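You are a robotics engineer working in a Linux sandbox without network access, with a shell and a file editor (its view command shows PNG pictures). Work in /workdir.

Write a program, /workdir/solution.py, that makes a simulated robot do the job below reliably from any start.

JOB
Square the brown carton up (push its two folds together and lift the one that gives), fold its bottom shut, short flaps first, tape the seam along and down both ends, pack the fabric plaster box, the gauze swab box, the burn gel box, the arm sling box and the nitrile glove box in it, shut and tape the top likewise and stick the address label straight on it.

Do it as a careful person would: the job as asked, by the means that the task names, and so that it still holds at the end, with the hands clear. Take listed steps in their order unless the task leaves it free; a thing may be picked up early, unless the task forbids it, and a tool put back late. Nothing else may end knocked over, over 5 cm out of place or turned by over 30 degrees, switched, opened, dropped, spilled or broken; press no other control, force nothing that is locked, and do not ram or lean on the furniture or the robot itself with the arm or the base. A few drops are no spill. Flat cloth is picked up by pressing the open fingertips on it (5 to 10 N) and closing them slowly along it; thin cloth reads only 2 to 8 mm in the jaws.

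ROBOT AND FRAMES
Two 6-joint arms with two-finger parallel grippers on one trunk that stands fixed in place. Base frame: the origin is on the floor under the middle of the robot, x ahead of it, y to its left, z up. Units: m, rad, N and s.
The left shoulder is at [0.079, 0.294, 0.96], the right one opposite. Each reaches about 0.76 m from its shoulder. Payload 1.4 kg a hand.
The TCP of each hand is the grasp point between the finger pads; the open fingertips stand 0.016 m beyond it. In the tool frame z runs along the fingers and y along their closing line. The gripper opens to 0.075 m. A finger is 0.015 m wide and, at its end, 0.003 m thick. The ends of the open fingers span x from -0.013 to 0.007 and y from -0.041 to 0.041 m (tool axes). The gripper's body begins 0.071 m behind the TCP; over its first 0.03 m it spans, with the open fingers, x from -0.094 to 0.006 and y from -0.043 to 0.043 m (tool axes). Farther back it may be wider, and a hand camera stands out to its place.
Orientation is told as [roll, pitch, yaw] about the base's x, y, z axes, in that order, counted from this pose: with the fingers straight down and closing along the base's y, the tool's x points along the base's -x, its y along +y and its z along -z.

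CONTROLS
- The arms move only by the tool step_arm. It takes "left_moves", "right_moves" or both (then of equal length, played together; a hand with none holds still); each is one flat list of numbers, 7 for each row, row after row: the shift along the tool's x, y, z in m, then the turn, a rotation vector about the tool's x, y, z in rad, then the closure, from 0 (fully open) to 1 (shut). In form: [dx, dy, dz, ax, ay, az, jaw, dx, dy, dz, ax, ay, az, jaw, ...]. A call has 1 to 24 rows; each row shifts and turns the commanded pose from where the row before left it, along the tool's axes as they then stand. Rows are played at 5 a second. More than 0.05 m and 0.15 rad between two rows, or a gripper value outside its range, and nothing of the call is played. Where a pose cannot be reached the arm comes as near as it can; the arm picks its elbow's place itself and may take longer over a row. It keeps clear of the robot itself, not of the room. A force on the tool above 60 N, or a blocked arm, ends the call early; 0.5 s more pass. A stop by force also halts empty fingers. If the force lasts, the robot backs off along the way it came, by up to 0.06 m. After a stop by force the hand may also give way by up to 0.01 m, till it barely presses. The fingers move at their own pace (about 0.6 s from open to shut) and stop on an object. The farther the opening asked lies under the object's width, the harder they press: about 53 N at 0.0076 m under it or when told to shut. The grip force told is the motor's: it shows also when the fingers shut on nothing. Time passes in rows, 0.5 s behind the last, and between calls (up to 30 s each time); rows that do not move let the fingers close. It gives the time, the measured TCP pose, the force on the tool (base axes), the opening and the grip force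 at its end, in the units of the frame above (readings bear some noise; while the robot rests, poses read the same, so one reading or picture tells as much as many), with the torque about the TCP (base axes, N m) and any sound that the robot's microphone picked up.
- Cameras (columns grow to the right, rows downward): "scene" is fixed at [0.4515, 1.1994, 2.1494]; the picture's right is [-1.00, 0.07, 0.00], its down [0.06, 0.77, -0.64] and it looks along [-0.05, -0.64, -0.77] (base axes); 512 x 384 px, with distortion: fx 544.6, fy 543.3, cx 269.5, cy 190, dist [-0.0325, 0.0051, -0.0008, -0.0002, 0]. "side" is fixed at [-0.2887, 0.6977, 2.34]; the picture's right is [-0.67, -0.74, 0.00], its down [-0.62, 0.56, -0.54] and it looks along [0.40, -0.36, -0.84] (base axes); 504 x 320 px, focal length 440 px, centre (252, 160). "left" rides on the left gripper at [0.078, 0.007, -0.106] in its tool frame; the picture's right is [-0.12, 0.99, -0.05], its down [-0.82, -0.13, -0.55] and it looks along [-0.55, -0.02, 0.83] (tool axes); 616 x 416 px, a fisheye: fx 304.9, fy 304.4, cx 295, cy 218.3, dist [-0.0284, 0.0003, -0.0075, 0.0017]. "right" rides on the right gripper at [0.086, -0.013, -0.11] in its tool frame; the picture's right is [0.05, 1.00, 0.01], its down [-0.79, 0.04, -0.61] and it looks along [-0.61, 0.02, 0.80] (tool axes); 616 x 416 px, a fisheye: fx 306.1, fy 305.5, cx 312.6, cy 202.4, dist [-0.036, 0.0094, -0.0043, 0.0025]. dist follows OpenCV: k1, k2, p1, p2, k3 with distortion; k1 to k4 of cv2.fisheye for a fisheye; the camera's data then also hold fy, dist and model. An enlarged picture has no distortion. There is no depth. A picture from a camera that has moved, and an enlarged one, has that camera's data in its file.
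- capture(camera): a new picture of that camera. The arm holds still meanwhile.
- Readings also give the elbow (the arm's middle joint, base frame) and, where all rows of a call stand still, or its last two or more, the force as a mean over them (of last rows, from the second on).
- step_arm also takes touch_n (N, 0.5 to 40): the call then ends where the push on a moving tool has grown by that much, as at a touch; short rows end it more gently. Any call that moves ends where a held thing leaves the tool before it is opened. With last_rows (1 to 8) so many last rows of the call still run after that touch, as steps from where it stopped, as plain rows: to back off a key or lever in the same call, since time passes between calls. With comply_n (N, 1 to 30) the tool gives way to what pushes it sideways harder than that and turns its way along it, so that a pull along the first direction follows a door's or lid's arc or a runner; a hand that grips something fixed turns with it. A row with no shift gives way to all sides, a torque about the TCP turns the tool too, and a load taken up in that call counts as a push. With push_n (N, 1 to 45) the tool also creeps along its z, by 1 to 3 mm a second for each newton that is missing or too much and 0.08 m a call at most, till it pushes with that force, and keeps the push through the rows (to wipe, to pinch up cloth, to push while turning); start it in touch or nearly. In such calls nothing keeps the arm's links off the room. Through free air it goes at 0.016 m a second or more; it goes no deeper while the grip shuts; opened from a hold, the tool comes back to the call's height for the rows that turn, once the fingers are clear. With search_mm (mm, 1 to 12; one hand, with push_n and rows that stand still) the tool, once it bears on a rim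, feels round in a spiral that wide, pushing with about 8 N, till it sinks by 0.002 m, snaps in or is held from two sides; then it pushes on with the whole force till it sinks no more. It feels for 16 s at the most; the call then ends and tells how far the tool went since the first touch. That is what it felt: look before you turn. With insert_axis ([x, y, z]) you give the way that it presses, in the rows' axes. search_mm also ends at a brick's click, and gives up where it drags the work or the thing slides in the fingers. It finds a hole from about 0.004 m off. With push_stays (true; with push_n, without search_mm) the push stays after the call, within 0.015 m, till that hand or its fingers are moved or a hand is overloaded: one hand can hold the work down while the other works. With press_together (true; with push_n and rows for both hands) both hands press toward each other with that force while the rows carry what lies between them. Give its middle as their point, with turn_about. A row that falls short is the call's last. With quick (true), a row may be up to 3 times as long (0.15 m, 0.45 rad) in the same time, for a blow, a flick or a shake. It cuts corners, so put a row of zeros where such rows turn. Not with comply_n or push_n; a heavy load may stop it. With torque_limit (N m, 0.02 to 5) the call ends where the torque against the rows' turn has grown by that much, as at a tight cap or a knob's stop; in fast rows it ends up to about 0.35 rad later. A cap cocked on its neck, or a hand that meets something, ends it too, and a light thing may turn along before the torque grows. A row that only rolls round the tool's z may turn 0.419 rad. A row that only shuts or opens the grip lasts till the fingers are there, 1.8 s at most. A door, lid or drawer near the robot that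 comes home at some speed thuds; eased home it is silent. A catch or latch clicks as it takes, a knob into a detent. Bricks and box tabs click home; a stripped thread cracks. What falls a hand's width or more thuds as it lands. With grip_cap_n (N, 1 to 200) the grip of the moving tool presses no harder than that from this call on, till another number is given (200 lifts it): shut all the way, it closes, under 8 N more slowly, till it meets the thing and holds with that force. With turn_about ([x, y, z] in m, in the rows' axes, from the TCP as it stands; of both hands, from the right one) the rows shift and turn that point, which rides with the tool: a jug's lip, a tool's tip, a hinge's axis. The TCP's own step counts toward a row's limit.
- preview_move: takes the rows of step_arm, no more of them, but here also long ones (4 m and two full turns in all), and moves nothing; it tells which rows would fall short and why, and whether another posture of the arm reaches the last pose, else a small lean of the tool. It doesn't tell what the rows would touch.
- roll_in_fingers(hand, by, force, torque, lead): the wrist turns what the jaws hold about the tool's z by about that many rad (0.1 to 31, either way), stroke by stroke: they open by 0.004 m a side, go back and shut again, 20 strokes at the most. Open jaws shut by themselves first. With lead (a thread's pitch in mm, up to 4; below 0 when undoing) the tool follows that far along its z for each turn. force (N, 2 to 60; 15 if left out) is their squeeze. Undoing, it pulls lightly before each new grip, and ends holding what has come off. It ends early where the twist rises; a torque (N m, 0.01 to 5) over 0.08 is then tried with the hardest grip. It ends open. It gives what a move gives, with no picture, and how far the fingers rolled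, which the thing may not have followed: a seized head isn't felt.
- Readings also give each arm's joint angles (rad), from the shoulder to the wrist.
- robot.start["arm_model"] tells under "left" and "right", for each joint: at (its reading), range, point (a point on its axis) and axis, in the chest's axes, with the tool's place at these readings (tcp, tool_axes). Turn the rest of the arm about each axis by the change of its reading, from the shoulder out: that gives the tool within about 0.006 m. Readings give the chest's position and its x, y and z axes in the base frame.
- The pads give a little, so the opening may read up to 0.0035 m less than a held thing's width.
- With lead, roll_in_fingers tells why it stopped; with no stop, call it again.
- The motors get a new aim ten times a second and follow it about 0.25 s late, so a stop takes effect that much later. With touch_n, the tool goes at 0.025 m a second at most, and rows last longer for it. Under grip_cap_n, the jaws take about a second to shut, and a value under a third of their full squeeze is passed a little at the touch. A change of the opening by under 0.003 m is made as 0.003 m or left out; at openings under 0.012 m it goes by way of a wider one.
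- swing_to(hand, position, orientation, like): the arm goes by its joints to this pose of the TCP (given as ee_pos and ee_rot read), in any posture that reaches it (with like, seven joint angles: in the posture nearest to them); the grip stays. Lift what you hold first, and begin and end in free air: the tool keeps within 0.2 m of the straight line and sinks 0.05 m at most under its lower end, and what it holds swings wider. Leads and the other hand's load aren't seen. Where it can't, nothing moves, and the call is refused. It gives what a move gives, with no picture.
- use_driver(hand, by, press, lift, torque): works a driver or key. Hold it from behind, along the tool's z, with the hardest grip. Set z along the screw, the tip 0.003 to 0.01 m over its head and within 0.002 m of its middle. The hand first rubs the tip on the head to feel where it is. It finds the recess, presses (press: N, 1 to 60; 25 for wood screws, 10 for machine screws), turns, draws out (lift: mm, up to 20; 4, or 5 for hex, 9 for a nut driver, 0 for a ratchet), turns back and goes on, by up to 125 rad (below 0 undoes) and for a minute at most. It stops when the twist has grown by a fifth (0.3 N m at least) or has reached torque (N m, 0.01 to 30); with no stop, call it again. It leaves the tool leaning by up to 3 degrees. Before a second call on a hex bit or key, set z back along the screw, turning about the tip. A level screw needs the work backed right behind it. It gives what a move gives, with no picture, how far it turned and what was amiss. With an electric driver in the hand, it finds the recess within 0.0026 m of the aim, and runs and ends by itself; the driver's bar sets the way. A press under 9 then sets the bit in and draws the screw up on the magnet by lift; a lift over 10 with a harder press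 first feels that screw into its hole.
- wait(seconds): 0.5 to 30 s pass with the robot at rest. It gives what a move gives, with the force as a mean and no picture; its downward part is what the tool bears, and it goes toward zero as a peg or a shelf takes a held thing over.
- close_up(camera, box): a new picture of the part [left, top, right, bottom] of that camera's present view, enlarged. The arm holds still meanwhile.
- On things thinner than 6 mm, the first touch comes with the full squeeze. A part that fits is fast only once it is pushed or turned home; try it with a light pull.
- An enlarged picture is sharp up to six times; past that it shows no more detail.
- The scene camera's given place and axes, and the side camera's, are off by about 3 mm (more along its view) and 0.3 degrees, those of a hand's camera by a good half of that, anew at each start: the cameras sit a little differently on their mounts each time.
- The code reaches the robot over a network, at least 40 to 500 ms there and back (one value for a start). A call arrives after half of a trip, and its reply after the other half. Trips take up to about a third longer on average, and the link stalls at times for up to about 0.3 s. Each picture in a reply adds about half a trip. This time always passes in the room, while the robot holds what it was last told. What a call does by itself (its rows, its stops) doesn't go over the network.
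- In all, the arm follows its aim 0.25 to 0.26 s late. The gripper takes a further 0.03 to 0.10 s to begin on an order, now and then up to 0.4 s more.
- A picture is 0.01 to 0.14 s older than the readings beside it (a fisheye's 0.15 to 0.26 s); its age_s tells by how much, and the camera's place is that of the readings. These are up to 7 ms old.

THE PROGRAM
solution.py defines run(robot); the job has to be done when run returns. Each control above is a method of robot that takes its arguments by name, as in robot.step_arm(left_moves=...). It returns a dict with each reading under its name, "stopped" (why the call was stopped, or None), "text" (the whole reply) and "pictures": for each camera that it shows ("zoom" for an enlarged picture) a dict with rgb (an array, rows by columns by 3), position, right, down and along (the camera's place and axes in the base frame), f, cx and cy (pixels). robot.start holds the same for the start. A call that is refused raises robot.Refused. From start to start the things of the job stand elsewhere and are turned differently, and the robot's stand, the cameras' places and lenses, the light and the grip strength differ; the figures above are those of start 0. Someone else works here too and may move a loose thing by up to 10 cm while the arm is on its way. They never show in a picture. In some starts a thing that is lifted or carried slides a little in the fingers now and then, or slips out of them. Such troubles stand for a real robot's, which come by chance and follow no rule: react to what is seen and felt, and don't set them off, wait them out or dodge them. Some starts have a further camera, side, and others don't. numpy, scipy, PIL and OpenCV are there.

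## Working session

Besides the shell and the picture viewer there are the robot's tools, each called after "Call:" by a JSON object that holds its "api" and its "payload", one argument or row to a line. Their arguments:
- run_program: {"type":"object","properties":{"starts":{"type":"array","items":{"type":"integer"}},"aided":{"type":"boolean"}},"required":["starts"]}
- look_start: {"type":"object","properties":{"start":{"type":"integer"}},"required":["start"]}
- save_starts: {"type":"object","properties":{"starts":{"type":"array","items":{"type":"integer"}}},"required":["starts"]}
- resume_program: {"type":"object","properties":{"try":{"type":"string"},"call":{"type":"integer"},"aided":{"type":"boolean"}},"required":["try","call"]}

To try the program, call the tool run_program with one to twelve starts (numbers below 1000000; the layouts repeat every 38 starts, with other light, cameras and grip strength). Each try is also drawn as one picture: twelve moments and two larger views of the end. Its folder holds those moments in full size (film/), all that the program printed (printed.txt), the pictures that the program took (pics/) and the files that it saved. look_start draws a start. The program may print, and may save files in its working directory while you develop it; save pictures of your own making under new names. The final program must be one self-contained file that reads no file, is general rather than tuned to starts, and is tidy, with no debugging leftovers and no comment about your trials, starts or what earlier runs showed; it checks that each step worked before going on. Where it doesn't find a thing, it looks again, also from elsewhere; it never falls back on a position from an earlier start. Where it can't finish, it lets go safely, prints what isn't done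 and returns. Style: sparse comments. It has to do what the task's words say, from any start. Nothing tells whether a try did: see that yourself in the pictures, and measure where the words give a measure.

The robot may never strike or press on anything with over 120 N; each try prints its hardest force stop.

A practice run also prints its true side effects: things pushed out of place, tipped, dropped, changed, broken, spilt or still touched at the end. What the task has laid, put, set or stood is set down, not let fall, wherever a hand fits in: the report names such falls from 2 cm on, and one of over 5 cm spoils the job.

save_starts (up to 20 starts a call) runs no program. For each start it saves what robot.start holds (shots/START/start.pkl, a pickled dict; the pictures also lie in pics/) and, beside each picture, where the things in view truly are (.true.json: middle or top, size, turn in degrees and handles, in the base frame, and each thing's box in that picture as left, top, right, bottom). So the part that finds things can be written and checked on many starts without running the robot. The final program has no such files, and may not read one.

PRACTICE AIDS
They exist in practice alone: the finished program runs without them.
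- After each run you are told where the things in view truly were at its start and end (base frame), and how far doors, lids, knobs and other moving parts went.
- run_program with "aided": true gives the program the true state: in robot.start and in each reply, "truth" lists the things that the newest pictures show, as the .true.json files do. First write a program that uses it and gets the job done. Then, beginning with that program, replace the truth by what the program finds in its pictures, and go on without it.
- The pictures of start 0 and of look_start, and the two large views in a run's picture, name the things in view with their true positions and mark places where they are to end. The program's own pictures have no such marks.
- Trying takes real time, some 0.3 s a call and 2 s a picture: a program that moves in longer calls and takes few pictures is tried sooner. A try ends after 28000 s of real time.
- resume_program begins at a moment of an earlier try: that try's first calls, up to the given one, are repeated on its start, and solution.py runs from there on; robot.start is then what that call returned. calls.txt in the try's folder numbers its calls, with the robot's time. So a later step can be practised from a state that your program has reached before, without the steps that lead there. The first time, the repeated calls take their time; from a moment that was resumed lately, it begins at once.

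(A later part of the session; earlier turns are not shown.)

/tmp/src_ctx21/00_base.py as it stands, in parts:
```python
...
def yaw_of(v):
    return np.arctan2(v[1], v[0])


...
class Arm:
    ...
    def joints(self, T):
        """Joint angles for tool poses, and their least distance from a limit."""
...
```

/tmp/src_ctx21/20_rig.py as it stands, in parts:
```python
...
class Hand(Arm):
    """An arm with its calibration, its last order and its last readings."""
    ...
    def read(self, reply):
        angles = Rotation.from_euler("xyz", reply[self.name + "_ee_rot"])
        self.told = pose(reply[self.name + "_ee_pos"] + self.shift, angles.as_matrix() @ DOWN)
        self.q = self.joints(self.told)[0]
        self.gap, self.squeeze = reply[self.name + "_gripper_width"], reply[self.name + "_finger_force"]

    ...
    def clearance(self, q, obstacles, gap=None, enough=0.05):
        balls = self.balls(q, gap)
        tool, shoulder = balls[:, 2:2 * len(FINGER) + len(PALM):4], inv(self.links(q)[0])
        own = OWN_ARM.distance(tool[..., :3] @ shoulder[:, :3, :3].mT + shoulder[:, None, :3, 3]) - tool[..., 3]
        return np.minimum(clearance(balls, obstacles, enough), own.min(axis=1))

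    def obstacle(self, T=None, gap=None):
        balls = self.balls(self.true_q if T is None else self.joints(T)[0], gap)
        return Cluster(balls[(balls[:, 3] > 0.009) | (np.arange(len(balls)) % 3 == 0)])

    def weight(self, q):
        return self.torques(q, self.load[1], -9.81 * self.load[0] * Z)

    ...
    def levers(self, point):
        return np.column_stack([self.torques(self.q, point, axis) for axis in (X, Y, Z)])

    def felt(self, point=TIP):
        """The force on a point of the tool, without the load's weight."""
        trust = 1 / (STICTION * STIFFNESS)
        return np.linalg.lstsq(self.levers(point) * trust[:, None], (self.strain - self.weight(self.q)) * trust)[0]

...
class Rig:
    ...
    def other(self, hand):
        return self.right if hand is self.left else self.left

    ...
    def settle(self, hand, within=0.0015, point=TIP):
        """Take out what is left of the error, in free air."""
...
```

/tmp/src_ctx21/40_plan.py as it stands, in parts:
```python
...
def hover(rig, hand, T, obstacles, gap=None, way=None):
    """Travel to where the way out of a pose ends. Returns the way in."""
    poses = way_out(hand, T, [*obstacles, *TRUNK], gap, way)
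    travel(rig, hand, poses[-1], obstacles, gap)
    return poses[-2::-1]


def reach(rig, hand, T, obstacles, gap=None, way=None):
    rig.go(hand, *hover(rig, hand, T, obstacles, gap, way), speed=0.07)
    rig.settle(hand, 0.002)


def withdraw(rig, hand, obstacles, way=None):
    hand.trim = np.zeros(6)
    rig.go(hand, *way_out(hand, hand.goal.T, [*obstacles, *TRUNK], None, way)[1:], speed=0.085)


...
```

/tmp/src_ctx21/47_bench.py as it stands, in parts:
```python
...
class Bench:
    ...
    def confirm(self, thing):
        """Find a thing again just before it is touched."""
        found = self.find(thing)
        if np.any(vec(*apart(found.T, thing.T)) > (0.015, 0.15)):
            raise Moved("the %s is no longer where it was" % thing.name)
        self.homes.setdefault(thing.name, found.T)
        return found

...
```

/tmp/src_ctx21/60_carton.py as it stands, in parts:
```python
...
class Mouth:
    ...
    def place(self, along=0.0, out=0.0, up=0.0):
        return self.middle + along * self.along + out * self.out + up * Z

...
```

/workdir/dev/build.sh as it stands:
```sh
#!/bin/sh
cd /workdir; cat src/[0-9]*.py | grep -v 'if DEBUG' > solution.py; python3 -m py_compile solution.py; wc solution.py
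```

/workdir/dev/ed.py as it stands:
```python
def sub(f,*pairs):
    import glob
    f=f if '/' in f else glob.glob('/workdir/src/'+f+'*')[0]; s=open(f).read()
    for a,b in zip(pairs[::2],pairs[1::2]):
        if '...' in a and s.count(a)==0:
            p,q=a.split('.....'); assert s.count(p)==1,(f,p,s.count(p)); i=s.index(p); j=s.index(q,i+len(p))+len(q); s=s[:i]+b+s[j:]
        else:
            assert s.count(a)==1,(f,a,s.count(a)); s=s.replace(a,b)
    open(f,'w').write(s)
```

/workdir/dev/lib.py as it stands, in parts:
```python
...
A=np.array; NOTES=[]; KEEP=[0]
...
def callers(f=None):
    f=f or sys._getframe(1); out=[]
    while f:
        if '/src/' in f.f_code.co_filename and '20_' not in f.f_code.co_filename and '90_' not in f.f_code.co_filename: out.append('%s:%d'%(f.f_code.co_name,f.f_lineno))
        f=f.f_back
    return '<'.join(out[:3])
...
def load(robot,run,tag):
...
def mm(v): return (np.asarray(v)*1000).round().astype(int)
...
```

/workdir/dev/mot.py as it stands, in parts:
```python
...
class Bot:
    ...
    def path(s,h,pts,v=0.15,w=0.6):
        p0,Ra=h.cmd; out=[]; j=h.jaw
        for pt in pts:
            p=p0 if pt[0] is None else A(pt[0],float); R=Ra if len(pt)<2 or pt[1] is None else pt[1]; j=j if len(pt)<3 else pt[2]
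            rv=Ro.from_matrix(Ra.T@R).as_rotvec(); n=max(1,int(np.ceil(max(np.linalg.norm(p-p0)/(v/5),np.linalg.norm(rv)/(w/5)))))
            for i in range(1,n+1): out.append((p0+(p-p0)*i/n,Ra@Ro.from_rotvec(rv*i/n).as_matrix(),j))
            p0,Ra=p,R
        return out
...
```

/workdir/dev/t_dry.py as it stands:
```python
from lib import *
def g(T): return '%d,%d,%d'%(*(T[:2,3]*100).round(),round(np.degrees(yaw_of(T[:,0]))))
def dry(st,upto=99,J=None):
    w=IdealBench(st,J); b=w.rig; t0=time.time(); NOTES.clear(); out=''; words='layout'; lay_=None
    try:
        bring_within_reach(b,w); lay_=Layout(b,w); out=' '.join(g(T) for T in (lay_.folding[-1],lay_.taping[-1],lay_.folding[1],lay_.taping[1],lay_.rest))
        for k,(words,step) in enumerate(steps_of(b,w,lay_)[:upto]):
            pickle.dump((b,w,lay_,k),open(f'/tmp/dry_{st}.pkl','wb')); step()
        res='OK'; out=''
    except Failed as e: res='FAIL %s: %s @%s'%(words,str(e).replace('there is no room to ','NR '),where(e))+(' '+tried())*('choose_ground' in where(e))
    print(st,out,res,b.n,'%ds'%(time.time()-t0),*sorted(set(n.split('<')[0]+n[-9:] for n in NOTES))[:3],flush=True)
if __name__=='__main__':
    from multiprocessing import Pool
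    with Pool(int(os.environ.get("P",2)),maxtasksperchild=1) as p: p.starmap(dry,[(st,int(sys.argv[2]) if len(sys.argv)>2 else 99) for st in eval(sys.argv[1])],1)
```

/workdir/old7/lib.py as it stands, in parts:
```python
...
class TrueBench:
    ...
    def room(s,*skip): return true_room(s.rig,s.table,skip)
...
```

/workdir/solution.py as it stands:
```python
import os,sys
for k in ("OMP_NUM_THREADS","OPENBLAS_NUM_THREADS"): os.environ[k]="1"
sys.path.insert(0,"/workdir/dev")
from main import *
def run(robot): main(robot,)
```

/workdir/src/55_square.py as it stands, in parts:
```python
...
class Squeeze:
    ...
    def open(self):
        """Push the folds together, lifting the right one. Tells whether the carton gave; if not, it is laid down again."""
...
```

```bash
cd /workdir && cat > dev/ends.py <<'EOF'
# ends.py RUN out : for each try of a run, the enlarged picture after the bottom's taping and the one at the end (works on final runs too)
import sys,glob,re,json,cv2,numpy as np,os
tiles=[]
for d in sorted(glob.glob('/workdir/runs/%s_start*'%sys.argv[1])):
    if len(sys.argv)>3 and d.split('start')[-1] not in sys.argv[3:]: continue
    calls=[l.split() for l in open(d+'/calls.txt') if l[0].isdigit()]
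    pics=sorted((int(os.path.basename(f).split('_')[0]),f) for f in glob.glob(d+'/pics/*zoom.png'))
    print(d,len(calls),pics[-1][0],len(pics),sum(c[3]=='close_up' for c in calls))
EOF
python3 dev/ends.py 148; cat runs/148_start337/pics/926_zoom.json; ls runs/ | tail -30 | tr '\n' ' '; sed -n 1,80p dev/lib.py
```

```text
/workdir/runs/148_start305 1120 1177 171 171
/workdir/runs/148_start308 1212 1255 209 209
/workdir/runs/148_start312 1109 1157 167 167
/workdir/runs/148_start316 1151 1207 181 181
/workdir/runs/148_start321 1088 1139 164 164
/workdir/runs/148_start324 1025 1077 155 155
/workdir/runs/148_start327 1135 1186 177 177
/workdir/runs/148_start332 1004 1052 158 158
/workdir/runs/148_start337 1128 1183 184 184
{"position": [-0.1078, 1.3007, 1.8748], "right": [-0.9228, -0.3853, 0.0], "down": [-0.2141, 0.5126, -0.8315], "along": [0.3204, -0.7673, -0.5555], "f": 1256.0, "cx": 264.9, "cy": 51.4, "age_s": 0.114}136_start216 136_start219 137_start183 137_start184 137_start187 137_start188 137_start189 137_start206 137_start211 137_start212 137_start254 138_start254 139_start254 140_start187 141_start187 142_start187 143_start254 144_start254 145_start187 146_start183 147_start187 148_start305 148_start308 148_start312 148_start316 148_start321 148_start324 148_start327 148_start332 148_start337 import glob, os, pickle, time, sys, json
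for _f in sorted(glob.glob('/workdir/src/[0-9]*.py')): exec(compile(open(_f).read(),_f,'exec'))
np.set_printoptions(precision=3,suppress=True,linewidth=200)
A=np.array; NOTES=[]; KEEP=[0]
import warnings; warnings.filterwarnings('ignore','Optimal rotation')
def say(*a):
    with open('log.txt','a') as f: print(*a,file=f)
def callers(f=None):
    f=f or sys._getframe(1); out=[]
    while f:
        if '/src/' in f.f_code.co_filename and '20_' not in f.f_code.co_filename and '90_' not in f.f_code.co_filename: out.append('%s:%d'%(f.f_code.co_name,f.f_lineno))
        f=f.f_back
    return '<'.join(out[:3])
def where(e):
    import traceback; return '<'.join('%s:%d'%(t.name,t.lineno) for t in traceback.extract_tb(e.__traceback__)[::-1] if '/src/' in t.filename and t.name not in('feasible','move','go','<lambda>'))
_Rig=Rig
class Rig(_Rig):
    def __init__(s,robot):
        s.n=0; s.T={}; s.fresh=[]; s.t=0; s.take(robot.start); super().__init__(robot)
    def take(s,r):
        s.t=r.get('t',s.t)
        if r.get('truth'):
            s.fresh=s.fresh*KEEP[0]+[t['name'] for t in r['truth']]
            s.T.update({t['name'].replace('brown carton ',''):t for t in r['truth']})
        for k in r:
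            if 'heard' in k and r[k]!='rip': say(s.n,'SOUND',r[k])
    def look(s,name,points=None): return super().look(name,points) if s.robot else s.camera(name)
    def call(s,name,**k):
        if s.robot is None:
            s.n+=1
            for h in s.hands:
                if name=='swing_to' and k['hand']==h.name: h.order=pose(k['position']+h.shift,Rotation.from_euler('xyz',k['orientation']).as_matrix()@DOWN)
                if h.name+'_moves' in k: h.gap=max((1-k[h.name+'_moves'][-1])*OPEN_WIDTH,h.thing.size[1] if isinstance(h.thing,(Box,Gun)) else 0); h.squeeze=5*bool(h.thing)
            s.heard='rip snap'; return {'stopped':None,'text':''}
        try: r=super().call(name,**k)
        except s.robot.Refused as e: say(s.n,'refused',name,e); raise
        s.n+=1; s.take(r)
        s.line=[s.n,name,callers(),r.get('heard') or '']+[l for l in r.get('text','').split('\n') if name=='step_arm' and not l.startswith(('left_','right_','t:','chest','heard','truth')) and 'joints allow' not in l and not l.startswith('stops so')]
        if s.line[4:]: say(s.n,'TEXT',callers(),*[l.replace('out of reach, approached as far as the arm can','OOR')[:170] for l in s.line[4:]])
        if name!='step_arm': s.who()
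        if 't' in r: s.last={a:b for a,b in r.items() if a not in('pictures','truth')}
        if r['stopped']: say(s.n,'stopped',r['stopped'],callers())
        if TR and name=='step_arm' and s.n>=TR['after']:
            n=s.n; txt=TR['fn']() if TR['fn'] else ''
            for cam in TR['cams']:
                c=s.camera(cam); p=TR['p']() if callable(TR['p']) else TR['p']
                v=s.look(cam,A(p)+TR['r']*A([[1,.7,0],[-1,-.7,0],[1,-.7,0],[-1,.7,0]])@c.T[:3,:3].T) if cam in s.fixed else s.look(cam)
                im=cv2.resize((255*(v.rgb[...,::-1]/255.)**.7).astype(np.uint8),(TR['w'],TR['w']*3//4),interpolation=cv2.INTER_AREA); cv2.putText(im,str(n),(2,12),0,.45,(0,255,255),1); TR['ims'].append(im)
            if txt: print(n,txt)
            globals()['MOST_ROWS']=TR['rows']
            if len(TR['ims'])>=TR['most']: untrace(); raise Failed('trace done')
        return r
    def move(s,ways,*a_,**k):
        for h,w in ways.items():
            q,m=h.joints(A([a.T if isinstance(a,Aim) else a for a in w]))
            if m.min()<-0.005: NOTES.append('limit %s %s J%d %.2f'%(h.name[0],callers(),np.minimum(q-LOW,HIGH-q)[m.argmin()].argmin()+1,m.min()))
        try: super().move(ways,*a_,**k); s.ideal()
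        finally: s.robot and s.who(*ways)
    def who(s,*hs):
        with open('who.txt','a') as f: print(*s.line,*['%s%s g%.1f F%s e%s'%(h.name[0],mm(h.T[:3,3]),h.gap*1000,h.felt(h.goal.point).round(1),mm(h.miss)) for h in hs],file=f)
        if hs and sum(n.endswith('flap') for n in set(s.fresh))>1:
            c=true_carton(s,False); m=Mouth(c); Rm=np.c_[m.along,m.out,Z]
            with open('true.txt','a') as f: print(s.n,s.line[2].split('<')[0],re.sub(r'\[ +','[',re.sub(' +',' ',' '.join(map(str,[folds(c),'mid',mm(m.middle),'yaw %.0f tilt %.0f'%(np.degrees(yaw_of(m.out)),np.degrees(np.arccos(min(1,abs(c.T[2,2]))))),*['|%s%s%s F%s'%(h.name[0],*mm((at(h.T,[(0,y,0.016) for y in (-h.gap/2,h.gap/2)])-m.middle)@Rm),(h.felt(h.goal.point)@Rm).round(1)) for h in hs]])))),file=f)
    def grip(s,h,gap,force=200):
        g=super().grip(h,gap,force); f=sys._getframe(1)
        return g if s.robot else CARD if f.f_code.co_name=='pinch_card' else f.f_locals['thing'].size[1] if f.f_code.co_name=='take' else g
    def grip_gently(s,h,w):
        if not s.robot: s.grip(h,w); return w
        n=s.n; g=super().grip_gently(h,w); say(s.n,'GENTLE est %.1f got %.1f %.1fN tries %d'%(w*1e3,g*1e3,h.squeeze,(s.n-n)/2)); return g
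    def swing(s,h,T): r=super().swing(h,T); s.ideal(); return r
    def ideal(s):
        for h in s.hands*(s.robot is None):
            q=h.joints(h.goal.T)[0]; h.q=h.joints(h.order)[0]-h.heading*h.stiction+(h.weight(q)-h.torques(q,h.goal.point,h.goal.push))/STIFFNESS; h.told=h.tool(h.q)
    def snap(s,p,r=0.2,cam='scene',tag=None):
        c=s.camera(cam); v=s.look(cam,A(p)+r*A([[1,.7,0],[-1,-.7,0],[1,-.7,0],[-1,.7,0]])@c.T[:3,:3].T)
        if v and s.robot: cv2.imwrite(f's_{s.n:03d}_{tag or cam}.png',v.rgb[...,::-1])
        return v
    def ang(s):
        return ' '.join(''.join(w[0] for w in n.split()[:2])+'=%d'%t['now'] for n,t in sorted(s.T.items()) if 'now' in t and t['name'] in s.fresh)
    def save(s,tag,*more):
```

```bash
cd /workdir && cat > dev/ends.py <<'EOF'
# ends.py RUN out [starts]: for each try of a run, the enlarged pictures after each taping and at the end (works on final runs too)
import sys,glob,re,json,cv2,numpy as np,os
rows=[]; W,H=250,188
def brown(f):
    im=np.log(cv2.resize(cv2.imread(f),(60,45),interpolation=cv2.INTER_AREA)+8.)[10:35,15:45]; return np.mean((im[...,2]-im[...,0]>.35)&(im[...,2]-im[...,1]<.4))
for d in sorted(glob.glob('/workdir/runs/%s_start*'%sys.argv[1])):
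    s=d.split('start')[-1]
    if len(sys.argv)>3 and s not in sys.argv[3:]: continue
    names=[l.split()[3] for l in open(d+'/calls.txt') if l.strip()[:1].isdigit()]
    pics=[f for _,f in sorted((int(os.path.basename(f).split('_')[0]),f) for f in glob.glob(d+'/pics/*zoom.png'))]
    marks=[];run=k=0;waited=False
    for n in names:
        waited|=n=='wait'
        if n=='close_up':
            if run>=62 and waited: marks.append(k)
            run=0;k+=1
        else: run+=1
    fs=[max(pics[k:k+9],key=brown) for k in (marks[:1]+marks[-1:])]+[max(pics[-11:],key=lambda f:brown(f)*(json.load(open(f[:-3]+'json'))['f']<5000))]
    row=[cv2.resize((255*(cv2.imread(f)/255.)**.75).astype(np.uint8),(W,H),interpolation=cv2.INTER_AREA) for f in fs]
    row+=[np.zeros((H,W,3),np.uint8)]*(3-len(row)); cv2.putText(row[0],'%s (%d)'%(s,len(marks)),(2,13),0,.5,(0,255,255),1); rows.append(np.hstack(row))
rows+=[0*rows[0]]*(len(rows)%2)
cv2.imwrite(sys.argv[2],np.vstack([np.hstack(rows[i:i+2]) for i in range(0,len(rows),2)]))
EOF
python3 dev/ends.py 148 view/a.png
```

```text
(no output)
```

View /workdir/view/a.png

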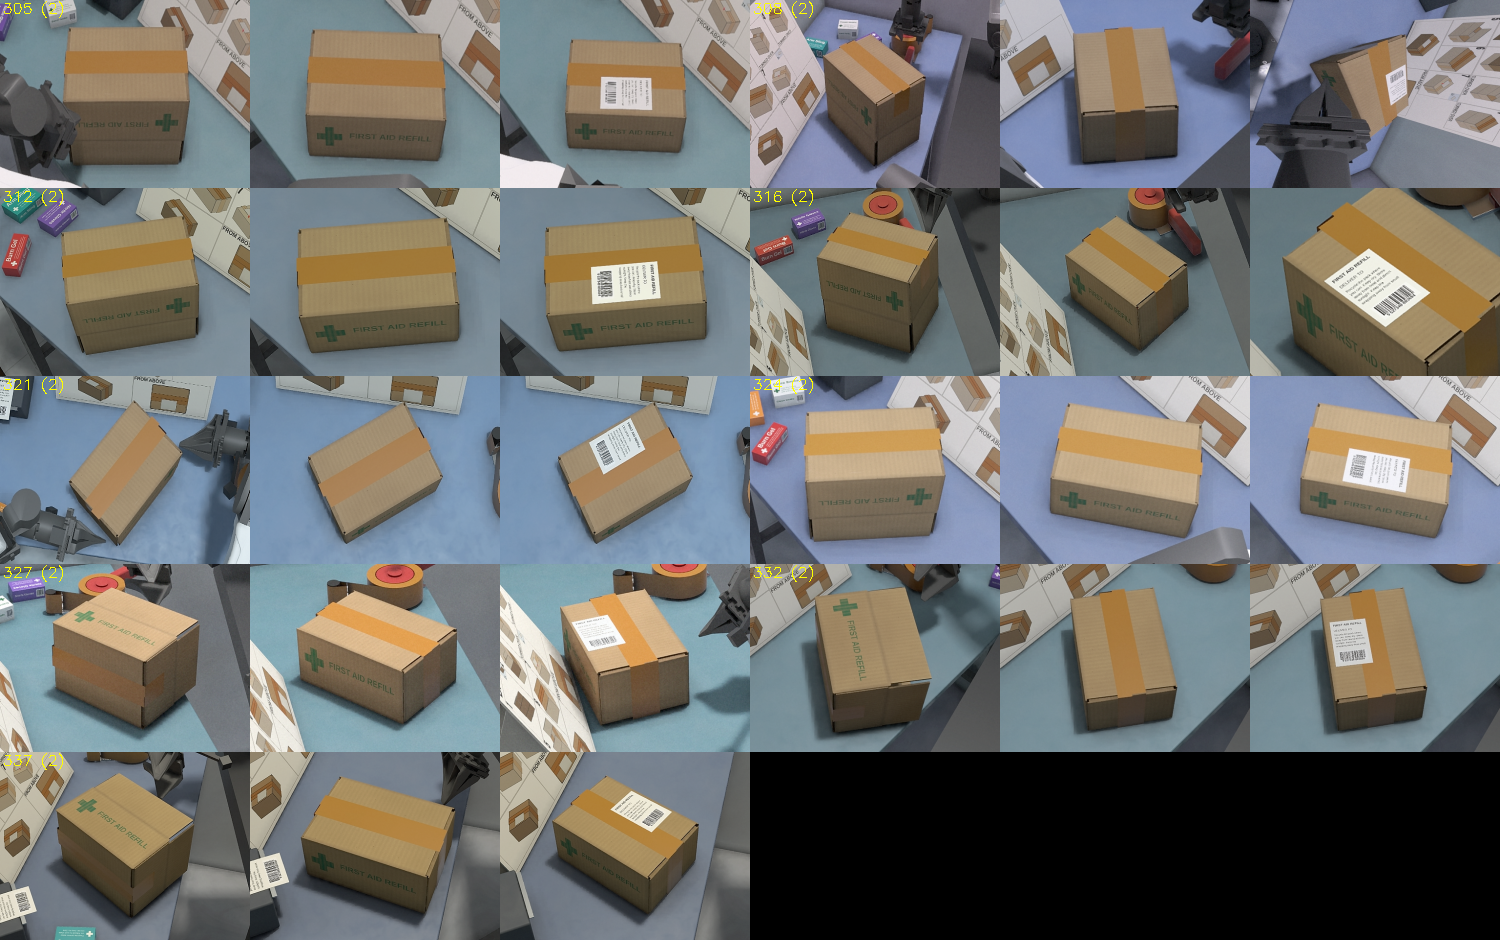

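```bash
cd /workdir; dev/build.sh && grep -n "DEBUG\|open(\|pickle\|truth" solution.py; python3 - <<'EOF'
import ast,re,collections
s=open('/workdir/solution.py').read(); t=ast.parse(s)
words=collections.Counter(re.findall(r'\w+',s))
for n in ast.walk(t):
    if isinstance(n,(ast.FunctionDef,ast.ClassDef)) and words[n.name]<2: print('unused',n.name)
    if isinstance(n,ast.Name) and isinstance(n.ctx,ast.Store) and words[n.id]<2: print('unused var',n.id,n.lineno)
    if isinstance(n,ast.alias) and words[(n.asname or n.name)]<2: print('unused import',n.name)
print(max(map(len,s.split('\n'))))
EOF
sed -n 1,60p solution.py; grep -n "110 \|10[0-9] " runs/148_start316/log.txt | cut -c1-200 | head
```

```text
  3089  18940 156681 solution.py
1997:    def open(self):
2039:    if squeeze.open():
unused yaw_of
unused import map_coordinates
unused import least_squares
unused felt
149
"""Erect a carton, tape its bottom, pack five boxes, tape its top and label it."""
import re
from dataclasses import dataclass, field, replace
from functools import cached_property, partial
from itertools import cycle, permutations, product

import cv2
import numpy as np
from scipy import sparse
from scipy.ndimage import map_coordinates
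from scipy.optimize import least_squares
from scipy.sparse.csgraph import connected_components, dijkstra
from scipy.spatial.distance import cdist
from scipy.spatial.transform import Rotation

X, Y, Z = np.eye(3)
DOWN = np.diag([-1.0, 1.0, -1.0])
rad = np.radians


class Failed(Exception):
    """A step could not be done."""


class NoRoom(Failed):
    """No plan was found."""


class Balked(Failed):
    """The robot cut a move short to keep clear of itself."""


class Moved(Failed):
    """A thing has been moved while the hand was on its way to it."""


# ---------------------------------------------------------------- geometry

def vec(*values):
    return np.array(values, float)


def norm(v):
    return np.sqrt(np.einsum("...i,...i", v, v))


def unit(v):
    return np.asarray(v, float) / np.maximum(norm(v), 1e-12)[..., None]


def wrap(angle, period=2 * np.pi):
    return (angle + period / 2) % period - period / 2


def skew(v):
    return np.cross(np.eye(3), np.asarray(v, float)[..., None, :])


def turn(axis, angle):
    k = skew(axis)
7:110 GENTLE est 50.1 got 0.0 2.1N tries 7
8:110 TROUBLE the arm sling box was not gripped take:53<relay:140<put_aside:165<passes:89<make_room:113<persist:29
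78:551 SEE carton seek:171<shove:100 siri 48/35 d 0,0,0/0 sh=87 bb=90 fb=90 lb=90 rb=90 ERR -6,2,-1/0 sh87 
83:== 10 pack the boxes call 594 t=1103 real 1743 cpu 183
108:== 14 pack the boxes call 765 t=1422 real 2107 cpu 220
150:1101 SEE carton return_gun:143 sisc 48/49 d 0,0,0/0 sh=87 bb=90 fb=90 lb=90 rb=90 bt=90 ft=90 lt=90 rt=90 ERR -7,2,-2/1 sh87 
```

```bash
cd /workdir && dev/who 148_start316 92 111 150; grep GENTLE runs/148_start*/log.txt | awk '{print $1,$4,$6,$7,$9}' | sed 's/runs.148_start//; s/.log.txt//' | tr '\n' ';'; grep -n "def yaw_of" -A3 src/00_base.py
```

```text
92 travel:149 l[294 275 848] g74.9 F[0. 0.1 -1.8] e[3 -1 2]
95 travel:149 l[294 275 848] g74.9 F[0.2 0. -2.1] e[3 -1 3]
96 reach:181 l[284 285 780] g74.9 F[-5.5 -0.2 27.1] e[9 2 -16]
97 take:50 l[278 293 779] g53.0 F[-5.5 0.5 27.9] e[16 -7 -15]
98 take:50 l[277 294 779] g50.3 F[-5.6 0.6 27.9] e[16 -9 -15]
99 take:50 l[278 293 779] g52.3 F[-5.6 0.6 28.8] e[15 -8 -16]
100 take:50 l[278 294 779] g49.5 F[-5.6 0.7 28.8] e[16 -9 -16]
101 take:50 l[279 294 779] g51.9 F[-5.7 0.6 29.1] e[14 -8 -16]
102 take:50 l[278 295 779] g48.8 F[-5.6 0.7 29. ] e[15 -10 -16]
103 take:50 l[279 294 779] g51.1 F[-5.5 0.7 28.5] e[14 -9 -16]
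104 take:50 l[278 295 779] g48.4 F[-5.5 0.7 28.3] e[15 -10 -15]
105 take:50 l[279 294 779] g50.3 F[-5.5 0.7 28.4] e[14 -9 -16]
106 take:50 l[278 295 778] g48.0 F[-5.5 0.8 27.9] e[15 -10 -15]
107 take:50 l[279 295 779] g49.1 F[-5.5 0.7 28.2] e[14 -10 -15]
108 take:50 l[278 296 779] g46.0 F[-5.5 0.9 27.9] e[15 -11 -15]
109 take:50 l[279 295 778] g48.4 F[-5.4 0.8 28.1] e[15 -10 -15]
110 take:50 l[279 297 779] g45.6 F[-5.5 0.9 28.1] e[15 -11 -16]
305:78 32.3 31.9 4.3N 2;305:100 45.7 46.4 8.8N 1;305:499 45.7 46.6 6.1N 1;305:529 48.1 48.6 5.2N 1;305:555 48.1 48.4 6.5N 1;305:587 51.4 50.6 4.4N 3;305:616 51.4 50.8 3.4N 2;305:645 32.3 31.9 4.8N 2;305:674 32.3 31.9 4.6N 2;305:704 44.4 44.8 5.4N 1;305:734 44.4 44.6 7.1N 1;308:78 50.3 50.8 4.3N 1;308:110 48.5 48.8 5.8N 1;308:139 53.2 52.8 4.6N 2;308:634 50.3 50.6 4.8N 1;308:669 48.5 48.8 4.9N 1;308:696 48.5 48.8 5.8N 1;308:729 53.2 52.8 5.0N 2;308:764 53.2 52.8 4.2N 2;308:797 33.3 33.2 5.4N 2;308:826 46.1 46.9 5.9N 1;312:78 47.0 46.9 3.6N 2;312:120 47.0 46.9 3.5N 2;312:155 52.1 50.5 4.1N 4;312:553 32.6 31.7 4.6N 3;312:582 48.6 48.5 4.0N 1;312:605 48.6 49.2 3.7N 1;312:641 52.1 50.5 3.1N 3;312:669 52.1 50.5 3.2N 3;312:701 45.3 44.9 3.4N 2;312:731 45.3 45.2 3.5N 1;312:762 47.0 46.9 3.7N 2;312:789 47.0 46.9 4.1N 2;316:73 45.8 46.0 6.2N 1;316:110 50.1 0.0 2.1N 7;316:140 50.1 49.9 4.1N 2;316:168 32.7 32.8 4.8N 1;316:203 48.2 48.4 4.1N 2;316:611 53.0 52.3 3.9N 3;316:648 32.7 32.8 4.4N 2;316:684 50.1 50.3 4.5N 2;316:714 50.1 50.3 4.0N 2;316:745 45.8 46.4 3.5N 1;316:781 48.2 48.4 4.1N 2;316:812 48.2 48.4 3.7N 2;321:97 50.3 51.3 7.1N 1;321:127 54.2 53.4 4.6N 3;321:552 48.9 49.3 6.6N 1;321:591 54.2 53.4 4.5N 3;321:620 54.2 53.7 3.3N 2;321:650 46.0 47.3 6.9N 1;321:681 46.0 47.3 7.9N 1;321:711 50.3 51.3 7.1N 1;321:743 33.7 33.7 3.7N 1;321:770 33.7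 33.7 4.4N 1;324:76 45.1 45.9 4.8N 2;324:102 48.4 49.2 7.4N 1;324:491 32.1 32.6 3.5N 1;324:521 47.1 47.7 3.9N 1;324:549 47.1 47.7 4.5N 1;324:584 52.4 51.4 4.5N 3;324:617 52.4 51.4 4.4N 3;324:651 48.4 49.6 7.4N 1;324:680 45.1 45.9 4.2N 1;327:73 45.7 46.4 7.6N 1;327:96 48.7 49.0 4.8N 1;327:488 45.7 46.8 9.1N 1;327:519 48.7 49.0 3.8N 1;327:545 48.7 49.0 5.3N 1;327:578 53.1 52.6 4.0N 2;327:609 53.1 52.6 3.7N 2;327:641 33.4 33.1 4.8N 2;327:674 33.4 33.1 4.5N 2;327:708 50.3 50.8 3.8N 1;327:734 50.3 50.8 5.8N 1;332:81 51.1 50.0 3.8N 3;332:479 46.2 46.2 4.5N 2;332:515 47.9 48.3 4.6N 2;332:542 47.9 48.1 6.1N 1;332:575 51.1 50.2 4.1N 3;332:606 51.1 50.2 4.2N 3;332:639 31.5 31.5 3.8N 1;332:666 44.2 44.3 5.0N 1;337:78 44.8 45.1 5.1N 1;337:106 46.9 47.1 5.4N 1;337:493 46.9 46.9 4.6N 1;337:519 46.9 47.1 5.2N 1;337:552 44.8 45.1 5.6N 1;337:583 48.6 49.0 4.9N 1;337:615 48.6 49.0 4.9N 1;337:654 52.1 50.8 4.4N 4;337:688 32.4 32.0 4.2N 2;337:716 32.4 32.0 3.8N 2;103:def yaw_of(v):
104-    return np.arctan2(v[1], v[0])
105-
106-
```

```bash
cd /workdir && cat src/50_handling.py; sed -n 1,12p runs/148_start316/log.txt | cut -c1-150
```

```text
# ---------------------------------------------------------------- taking and laying

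HANDY = 14.0


def least(costs):
    return np.unravel_index(costs.argmin(), costs.shape)


def lies_in(thing, zones):
    return clearance(placed(thing.T[None], thing.balls()), zones)[0] < 0.004


def grasp_costs(rig, thing, places, room, gap=None):
    """Costs by place, hand and hold. The first obstacle is what the thing rests on."""
    holds, dislike = thing.holds()
    obstacles = room and eased(room[:1], 0.01) + room[1:] + TRUNK
    return np.stack([unease(hand, places[..., None, :, :] @ holds, obstacles, gap or thing.opening) + dislike
                     for hand in rig.hands], axis=-2)


def find_place(rig, bench, thing, first, then, room, shunned=()):
    """Where to lay a thing, given what each grasp costs before and after. Returns the place, the grasp and the cost."""
    places = bench.places(np.arange(-thing.half_turn, thing.half_turn, np.pi / 12)) @ pose((thing.T[2, 3] - bench.table) * Z)
    balls = placed(places, thing.balls())
    clear = clearance(balls, room[1:], 0.04)
    margin = bench.margin(balls[:, balls[0, :, 2] - balls[0, :, 3] < bench.table + 0.005]).min(axis=1)
    cost = 4 * (1 - clear / 0.04) ** 2 + 3 * norm((places - thing.T)[:, :3, 3]) + 3 * (margin < 0.03)
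    cost += 80 * np.maximum(0.27 - places[:, 0, 3], 0) + sum(2.0 * (clearance(balls, other.blocks()) < 0.02) for other in shunned)
    fit_ones = (clear > 0.012) & (bench.margin(places[:, :3, 3]) > 0.04) & (margin > 0)
    if not fit_ones.any():
        return thing.T, None, np.inf
    places, cost = places[fit_ones], cost[fit_ones]
    for obstacles, most, chance in (([], 300, 3), (room, 1, 0)):
        grasps = grasp_costs(rig, thing, places, obstacles)
        total = cost + (grasps + first).min(axis=(1, 2)) + (grasps + then).min(axis=(1, 2))
        keep = np.argsort(total + chance * np.random.default_rng(0).random(len(total)))[:most]
        places, cost = places[keep], cost[keep]
    return places[0], least(grasps[keep[0]] + first), total.min()


def take(rig, bench, thing, grasp):
    hand, hold = rig.hands[grasp[0]], thing.holds()[0][grasp[1]]
    make_way(rig, rig.other(hand), bench.room())
    hover(rig, hand, thing.T @ hold, bench.room(), thing.opening)
    thing = bench.confirm(thing)
    reach(rig, hand, thing.T @ hold, bench.room(), thing.opening)
    gap = rig.grip(hand, 0) if thing.mass else rig.grip_gently(hand, thing.size[1])
    if abs(gap + 0.001 - thing.size[1]) > 0.006:
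        bench.lost.add(thing.name)
        raise Failed("the %s was not gripped" % thing.name)
    hand.carry(thing, hold)
    rig.go(hand, shifted(hand.goal.T, 0.015 * Z), speed=0.04)
    withdraw(rig, hand, bench.room(), way=Z)
    if thing.mass:
        rig.go(hand, shifted(hand.goal.T, 0.015 * Z), speed=0.05, rest=2)
        hand.load = (np.clip(hand.weigh(hand.load[1]), 0.6 * thing.mass, 1.5 * thing.mass), hand.load[1])
    return hand


def set_down(rig, hand, most):
    """Lower what the hand holds till it bears, and ease the pressure."""
    start, free = hand.goal.T, np.clip(hand.miss[2], -0.004, 0.002)
    for down in np.arange(0.004, most + 0.001, 0.004):
        if hand.miss[2] < free - 0.005:
            break
        rig.go(hand, shifted(start, -down * Z), speed=0.02)
    hand.carry()
    rig.go(hand, shifted(hand.goal.T, -hand.miss), speed=0.04, rest=2)


def lay(rig, bench, hand, place):
    thing, room = replace(hand.thing, T=place), bench.room()
    hover(rig, hand, place @ hand.hold, room, way=Z)
    bench.see_held(hand)
    reach(rig, hand, shifted(place, 0.005 * Z) @ hand.hold, room, way=Z)
    if hand.miss[2] < -0.032:
        raise Failed("something keeps the %s from its place" % thing.name)
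    set_down(rig, hand, 0.02)
    bench.note(thing)
    rig.grip(hand, min(hand.gap + (0.03 if thing.mass else 0.011), OPEN_WIDTH))
    withdraw(rig, hand, bench.room(), way=Z)


def shove(rig, bench, thing, spot, step, down, lean, outcome=None):
    """Set shut fingertips on a spot, pressing down with a force, and take the thing a step along the table."""
    moved, room = replace(thing, T=shifted(thing.T, step) if outcome is None else outcome), bench.room(thing)
    stations = [(touching(place, clinging(lean)), eased(room[:1] + state.blocks(), 0.008) + room[1:] + eased(TRUNK, -0.012))
                for place, state in ((spot, thing), (spot + step, moved))]
    way, cost, hand = min(((*best_way(hand, stations, 0, steady=20), hand) for hand in rig.hands), key=lambda plan: plan[1])
    start, end = feasible(way, cost, "reach the " + thing.name)
    make_way(rig, rig.other(hand), bench.room())
    reach(rig, hand, shifted(start, 0.025 * Z), bench.room(), 0, way=Z)
    bench.confirm(thing)
    rig.go(hand, start, Aim(start, 0, -down * Z), Aim(end, 0, down * (unit(step) / 2 - Z)), shifted(end, 0.004 * Z), speed=0.04)
    bench.note(moved)
    withdraw(rig, hand, bench.room(), way=Z)
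    return bench.seek(moved)


def draw_nearer(rig, bench, thing):
    """Slide a thing to where it is reached more easily, hooking over its far edge or else pressing on its top."""
    way = min(((hand.base - thing.top) * (1, 1, 0) for hand in rig.hands), key=norm)
    steps = turn(Z, vec(0, 0.4, -0.4, 0.8, -0.8)) @ unit(way if norm(way) > 0.33 else X) * vec(0.1, 0.07, 0.04)[:, None, None]
    steps = steps.reshape(-1, 3)
    swept = np.concatenate([placed(shifted(thing.T, share * steps), thing.balls()) for share in (0.5, 1)], axis=1)

    def costs():
        clear = clearance(swept, bench.others(thing) + [bench.gun.finger_room] * isinstance(thing, Box), 0.02)
        taking = grasp_costs(rig, thing, shifted(thing.T, steps), bench.room(thing)).min(axis=(1, 2))
        return np.minimum(taking, 10) + 200 * (0.02 - clear) + 20 * (clear < 0) + 20 * norm(steps - steps[0])

    lane = [Cluster(swept[0] + (0, 0, 0, 0.025))]
    for other in bench.boxes:
        if other.name != thing.name and lies_in(other, lane) and costs().min() >= 10:
            passes(relay, rig, bench, other, (0, bench.kept_free(other) + lane + [bench.gun.finger_room]))
    step = steps[costs().argmin()]
    far_edge = 0.5 / np.max(np.abs(unit(step) @ thing.T[:3, :3]) / thing.size)
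    for back, lean in [(far_edge + 0.01, 1.15)] * isinstance(thing, Box) + [(0.22 * thing.size[1], 0.7), (0, 0.7), (0, 1.15)]:
        if passes(shove, rig, bench, thing, thing.top - back * unit(step), step, 4 + 14 * thing.mass, lean):
            return
    raise NoRoom("the %s is out of reach" % thing.name)


def bring_within_reach(rig, bench):
    for _ in range(3):
        for box in bench.boxes:
            if grasp_costs(rig, box, box.T, [bench.top]).min() > 100:
                passes(draw_nearer, rig, bench, box)


def relay(rig, bench, thing, *options):
    """Lay a thing on a free place. Each option tells the next grasp's costs and what else to avoid; the first that can be had counts."""
    first = grasp_costs(rig, thing, thing.T, bench.room(thing))
    for then, avoided in options:
        place, grasp, cost = find_place(rig, bench, thing, first, then, bench.room(thing) + avoided)
        if cost < 100:
            return lay(rig, bench, take(rig, bench, thing, grasp), place)
    raise NoRoom("there is no room to move the " + thing.name)


def free_up(rig, bench, thing):
    """Move a neighbour that keeps the hands from a thing, or else draw the thing out."""
    for other in (*bench.boxes, bench.gun):
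        costs = grasp_costs(rig, thing, thing.T, bench.room(thing, other))
        hand, hold = least(costs)
        needed = rig.hands[hand].obstacle(thing.T @ thing.holds()[0][hold], OPEN_WIDTH)
        if costs.min() < 100 and passes(relay, rig, bench, other, (0, bench.kept_free(other) + [low_part(needed, bench)])):
            return
    draw_nearer(rig, bench, thing)


def low_part(cluster, bench):
    return Cluster(cluster.balls[cluster.balls[:, 2] - cluster.balls[:, 3] < bench.table + 0.065] + (0, 0, 0, 0.008))


def put_aside(rig, bench, thing, then, briefly=False):
    """Get a thing out of the way and fit for the next grasp, if need be by passing it to the other hand."""
    first = grasp_costs(rig, thing, thing.T, bench.room(thing)).min(axis=1, keepdims=True)
    if first.min() > 100:
        free_up(rig, bench, thing)
    else:
        relay(rig, bench, thing, (then, bench.kept_free(thing)), *briefly * [(then, [])], (1e4 * (first < 100), []))


def fetch(rig, bench, thing, then):
    """Take a thing with a grasp that costs little afterwards, laying it down in between if need be. Returns the grasp."""
    for limit in (HANDY, 100, 100, 100, 100):
        thing = bench.things[thing.name]
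        total = grasp_costs(rig, thing, thing.T, bench.room(thing)) + then
        if total.min() < min(limit + then.min(), 100):
            take(rig, bench, thing, least(total))
            return least(total)
        put_aside(rig, bench, thing, then, True)
    raise Failed("the %s cannot be taken as needed" % thing.name)


def bring(rig, bench, thing, places, costs):
    """Bring a thing to one of the places, whose costs are given by place, hand and hold."""
    hand, hold = fetch(rig, bench, thing, feasible(costs.min(axis=0), costs.min(), "lay down the " + thing.name))
    lay(rig, bench, rig.hands[hand], places[costs[:, hand, hold].argmin()])


def put_back(rig, bench, hand, then=0):
    """Lay what a hand holds where it came from or, if that will not do, on the nearest free place."""
    thing, room = hand.thing, bench.room() + bench.kept_free(hand.thing)
    first = np.full((2, len(thing.holds()[0])), 1e4)
    first[rig.hands.index(hand), norm((thing.holds()[0] - hand.hold).reshape(-1, 16)).argmin()] = 0
    if lies_in(thing, room[1:]) or np.min(grasp_costs(rig, thing, thing.T, bench.room()) + first) > 100:
        place, _, cost = find_place(rig, bench, thing, first, then, room)
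        if cost < 100:
            return lay(rig, bench, hand, place)
    return lay(rig, bench, hand, thing.T)


def stand_clear(rig, bench):
    passes(make_way, rig, rig.right, bench.room())
    for hand in rig.hands:
        make_way(rig, hand, bench.room())


def let_go(rig, bench):
    """Take both hands off the work and park them. Only the label, which would stick anywhere, stays in hand."""
    def loosen(hand):
        if hand.emptied:
            bench.note(replace(hand.thing, T=shifted(hand.thing.T, (hand.T - hand.thing.T)[:3, 3] * (1, 1, 0))))
            bench.lost.add(hand.thing.name)
            hand.carry()
        if not hand.thing and hand.busy:
            rig.grip(hand, min(hand.gap + 0.03, OPEN_WIDTH))
        withdraw(rig, hand, bench.room() + [rig.other(hand).obstacle()], way=Z if hand.thing else 0.3 * Z - hand.T[:3, 2])

    def park(hand):
        if isinstance(hand.thing, (Box, Gun)):
            bench.see_held(hand)
            put_back(rig, bench, hand)
        make_way(rig, hand, bench.room())

    passes(rig.move, {hand: [hand.T] for hand in rig.hands}, 0.04, but=Failed)
    for _ in range(3):
        hands = sorted(rig.hands, key=lambda hand: hand.thing is not None)
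        if all([passes(step, hand, but=Failed) for step, hand in product((loosen, park), hands)]):
            return
layout 36,-5,50 38,-11,55 41,-14,25 43,-16,35 30,-37,-75
== 0 make room call 66 t=73 real 448 cpu 77
69 SEE nitrile confirm:181<take:48 sisc 75/59 d 0,1,0/0 ERR [-6  4 -1]/0 tilt0
73 GENTLE est 45.8 got 46.0 6.2N tries 1
79 SEE nitrile see_held:198<lay:77 siscri 74/59 d -1,0,-5/0(1,-2) ERR [-5  0 -5]/0 tilt3
94 SEE arm sli confirm:181<take:48 scsi 78/64 d -1,1,0/0 ERR [-9  2 -1]/0 tilt0
110 GENTLE est 50.1 got 0.0 2.1N tries 7
110 TROUBLE the arm sling box was not gripped take:53<relay:140<put_aside:165<passes:89<make_room:113<persist:29
118 SEE carton review:209 sisc 47/96 d 0,1,0/0 sh=2 rb=2 ERR -9,-1,11/-11(25,5) sh90 
124 SEE arm sli seek:171<passes:89 sisc 80/83 d 0,0,0/0 ERR [-9  2 -1]/0 tilt0
133 SEE arm sli confirm:181<take:48 lesc 68/87 d 1,0,0/-1 ERR [-8  2 -1]/0 tilt0
140 GENTLE est 50.1 got 49.9 4.1N tries 2
```

```bash
cd /workdir && cat > dev/t1.py <<'EOF'
from ed import sub
sub('50','''    reach(rig, hand, thing.T @ hold, bench.room(), thing.opening)
    gap =''','''    way = hover(rig, hand, thing.T @ hold, bench.room(), thing.opening)
    for part in (way[:-2], way[-2:]):
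        rig.go(hand, *part, speed=0.07)
        rig.settle(hand, 0.002)
    gap =''')
sub('00','''from scipy.ndimage import map_coordinates
from scipy.optimize import least_squares
''','','''def yaw_of(v):
    return np.arctan2(v[1], v[0])


''','')
sub('20','''    def felt(self, point=TIP):.....* trust)[0]

''','')
sub('/workdir/dev/lib.py','''def say(*a):''','''def yaw_of(v): return np.arctan2(v[1], v[0])
def _felt(self, point=TIP):
    trust = 1 / (STICTION * STIFFNESS)
    return np.linalg.lstsq(self.levers(point) * trust[:, None], (self.strain - self.weight(self.q)) * trust)[0]
Hand.felt=_felt
def say(*a):''')
EOF
dev/py t1.py; grep -n "DEBUG" src/*; timeout 300 dev/py t_dry.py '[12]' 2 | tail -3; dev/build.sh; python3 -c "
import solution" ; python3 -m pyflakes solution.py 2>&1 | head -3
```

```text
src/47_bench.py:84:        if DEBUG: DEBUG(self, views, thing, found, support, share)
    return self._map_async(func, iterable, starmapstar, chunksize).get()
    raise self._value
IndexError: too many indices for array: array is 1-dimensional, but 2 were indexed
  3081  18907 156397 solution.py
python3.13: No module named pyflakes
```

```bash
cd /workdir && timeout 300 dev/py t_dry.py '[12]' 2 2>&1 | grep -B1 -A1 "src/\|lib.py" | cut -c1-160 | tail -16
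```

```text
  File "/workdir/src/85_layout.py", line 113, in make_room
    passes(put_aside, rig, bench, box, np.minimum(then, then.min() + 5))
  File "/workdir/src/40_plan.py", line 89, in passes
    check(*arguments)
  File "/workdir/src/50_handling.py", line 168, in put_aside
    relay(rig, bench, thing, (then, bench.kept_free(thing)), *briefly * [(then, [])], (1e4 * (first < 100), []))
  File "/workdir/src/50_handling.py", line 143, in relay
    return lay(rig, bench, take(rig, bench, thing, grasp), place)
  File "/workdir/src/50_handling.py", line 51, in take
    rig.go(hand, *part, speed=0.07)
  File "/workdir/src/20_rig.py", line 224, in go
    self.move({hand: aims}, **how)
  File "/workdir/dev/lib.py", line 60, in move
    q,m=h.joints(A([a.T if isinstance(a,Aim) else a for a in w]))
  File "/workdir/src/00_base.py", line 211, in joints
    w = T[..., :3, 3] - T[..., :3, :3] @ WRIST_TO_TCP - self.base
```

```bash
cd /workdir && sed -i 's/        for h,w in ways.items():\n            q,m/X/' dev/lib.py && python3 - <<'EOF'
s=open('/workdir/dev/lib.py').read()
s=s.replace("""        for h,w in ways.items():
            q,m=h.joints""","""        for h,w in ways.items():
            if not len(w): NOTES.append('empty way '+callers()); continue
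            q,m=h.joints""")
open('/workdir/dev/lib.py','w').write(s)
EOF
cat dev/t_dry.py
```

```text
from lib import *
def g(T): return '%d,%d,%d'%(*(T[:2,3]*100).round(),round(np.degrees(yaw_of(T[:,0]))))
def dry(st,upto=99,J=None):
    w=IdealBench(st,J); b=w.rig; t0=time.time(); NOTES.clear(); out=''; words='layout'; lay_=None
    try:
        bring_within_reach(b,w); lay_=Layout(b,w); out=' '.join(g(T) for T in (lay_.folding[-1],lay_.taping[-1],lay_.folding[1],lay_.taping[1],lay_.rest))
        for k,(words,step) in enumerate(steps_of(b,w,lay_)[:upto]):
            pickle.dump((b,w,lay_,k),open(f'/tmp/dry_{st}.pkl','wb')); step()
        res='OK'; out=''
    except Failed as e: res='FAIL %s: %s @%s'%(words,str(e).replace('there is no room to ','NR '),where(e))+(' '+tried())*('choose_ground' in where(e))
    print(st,out,res,b.n,'%ds'%(time.time()-t0),*sorted(set(n.split('<')[0]+n[-9:] for n in NOTES))[:3],flush=True)
if __name__=='__main__':
    from multiprocessing import Pool
    with Pool(int(os.environ.get("P",2)),maxtasksperchild=1) as p: p.starmap(dry,[(st,int(sys.argv[2]) if len(sys.argv)>2 else 99) for st in eval(sys.argv[1])],1)
```

```bash
cd /workdir && cat > dev/t2.py <<'EOF'
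from t_dry import *
import lib
_wo=lib.way_out
def wo(hand,T,obstacles,gap=None,way=None,room=0.028):
    p=_wo(hand,T,obstacles,gap,way,room)
    if 'take' in callers(): print(callers(),len(p),mm(T[:3,3]),mm(p[-1][:3,3]),mm(hand.clearance(hand.joints(A(p))[0],obstacles,gap)))
    return p
lib.way_out=wo
dry(12,1)
EOF
dev/py t2.py
```

```text
hover:175<take:47<relay:143 5 [ 397 -385  766] [ 401 -379  813] [11 14 15 22 32]
hover:175<take:49<relay:143 5 [ 397 -385  766] [ 401 -379  813] [11 14 15 22 32]
withdraw:187<take:59<relay:143 3 [ 397 -385  781] [ 391 -394  805] [14 27 32]
hover:175<take:47<relay:143 2 [310 290 764] [302 285 771] [11 12]
hover:175<take:49<relay:143 2 [310 290 764] [302 285 771] [11 12]
withdraw:187<take:59<relay:143 4 [310 290 779] [328 290 815] [15 23 25 28]
hover:175<take:47<relay:143 7 [ 458 -336  764] [ 421 -320  824] [ 4 12 17 20 26 27 31]
hover:175<take:49<relay:143 7 [ 458 -336  764] [ 421 -320  824] [ 4 12 17 20 26 27 31]
withdraw:187<take:59<relay:143 3 [ 458 -336  779] [ 458 -336  803] [15 27 35]
hover:175<take:47<relay:143 5 [394 320 760] [387 327 807] [ 5 13 14 21 29]
hover:175<take:49<relay:143 5 [394 320 760] [387 327 807] [ 5 13 14 21 29]
withdraw:187<take:59<relay:143 3 [394 320 775] [394 320 799] [15 27 32]
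12  OK 88 57s empty way take:51aside:168
```

```bash
cd /workdir && cat > dev/t1.py <<'EOF'
from ed import sub
sub('50','''    hover(rig, hand, thing.T @ hold, bench.room(), thing.opening)
    thing = bench.confirm(thing)
    way = hover(rig, hand, thing.T @ hold, bench.room(), thing.opening)
''','''    hover(rig, hand, thing.T @ hold, bench.room(), thing.opening, way=Z)
    thing = bench.confirm(thing)
    way = hover(rig, hand, thing.T @ hold, bench.room(), thing.opening, way=Z)
''')
EOF
dev/py t1.py; cat > dev/t2.py <<'EOF'
from t_dry import *
import lib
_wo=lib.way_out
def wo(hand,T,obstacles,gap=None,way=None,room=0.028):
    p=_wo(hand,T,obstacles,gap,way,room); c=hand.clearance(hand.joints(A(p))[0],obstacles,gap)
    if c[-1]<0.02: print(ST,callers(),len(p),mm(T[:3,3]),mm(p[-1][:3,3]-T[:3,3]),mm(c[[0,-1]]))
    return p
lib.way_out=wo
for ST in eval(sys.argv[1]): dry(ST)
EOF
(timeout 560 dev/py t2.py '[12,9,21]' > /tmp/o1 2>&1) & (timeout 560 dev/py t2.py '[19,4,35]' > /tmp/o2 2>&1); wait; cat /tmp/o1 /tmp/o2 | uniq | cut -c1-170
```

```text
12  OK 745 193s
9  OK 648 142s
21 withdraw:187<stick_label:78 20 [ 359 -198  865] [-120  -16  224] [-51  -2]
21  OK 684 217s
19  OK 683 121s
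4  OK 721 158s
35  OK 831 143s limit r take:61 J4 -0.03
```

```bash
cd /workdir && cat > dev/t1.py <<'EOF'
from ed import sub
sub('80','withdraw(rig, hand, bench.room(), way=Z - place[:3, 0])','withdraw(rig, hand, bench.room() + [other.obstacle()], way=Z - place[:3, 0])')
EOF
dev/py t1.py; (timeout 560 dev/py t2.py '[21]' > /tmp/o1 2>&1) & (timeout 560 dev/py t2.py '[33]' > /tmp/o2 2>&1); wait; cat /tmp/o1 /tmp/o2 | uniq | cut -c1-170
```

```text
21 withdraw:187<stick_label:76 2 [ 309 -113  854] [-4  8  8] [ -9 -15]
21 withdraw:187<stick_label:78 19 [ 359 -198  865] [-95  -4 216] [-9 14]
21  OK 684 184s
33  OK 654 66s
```

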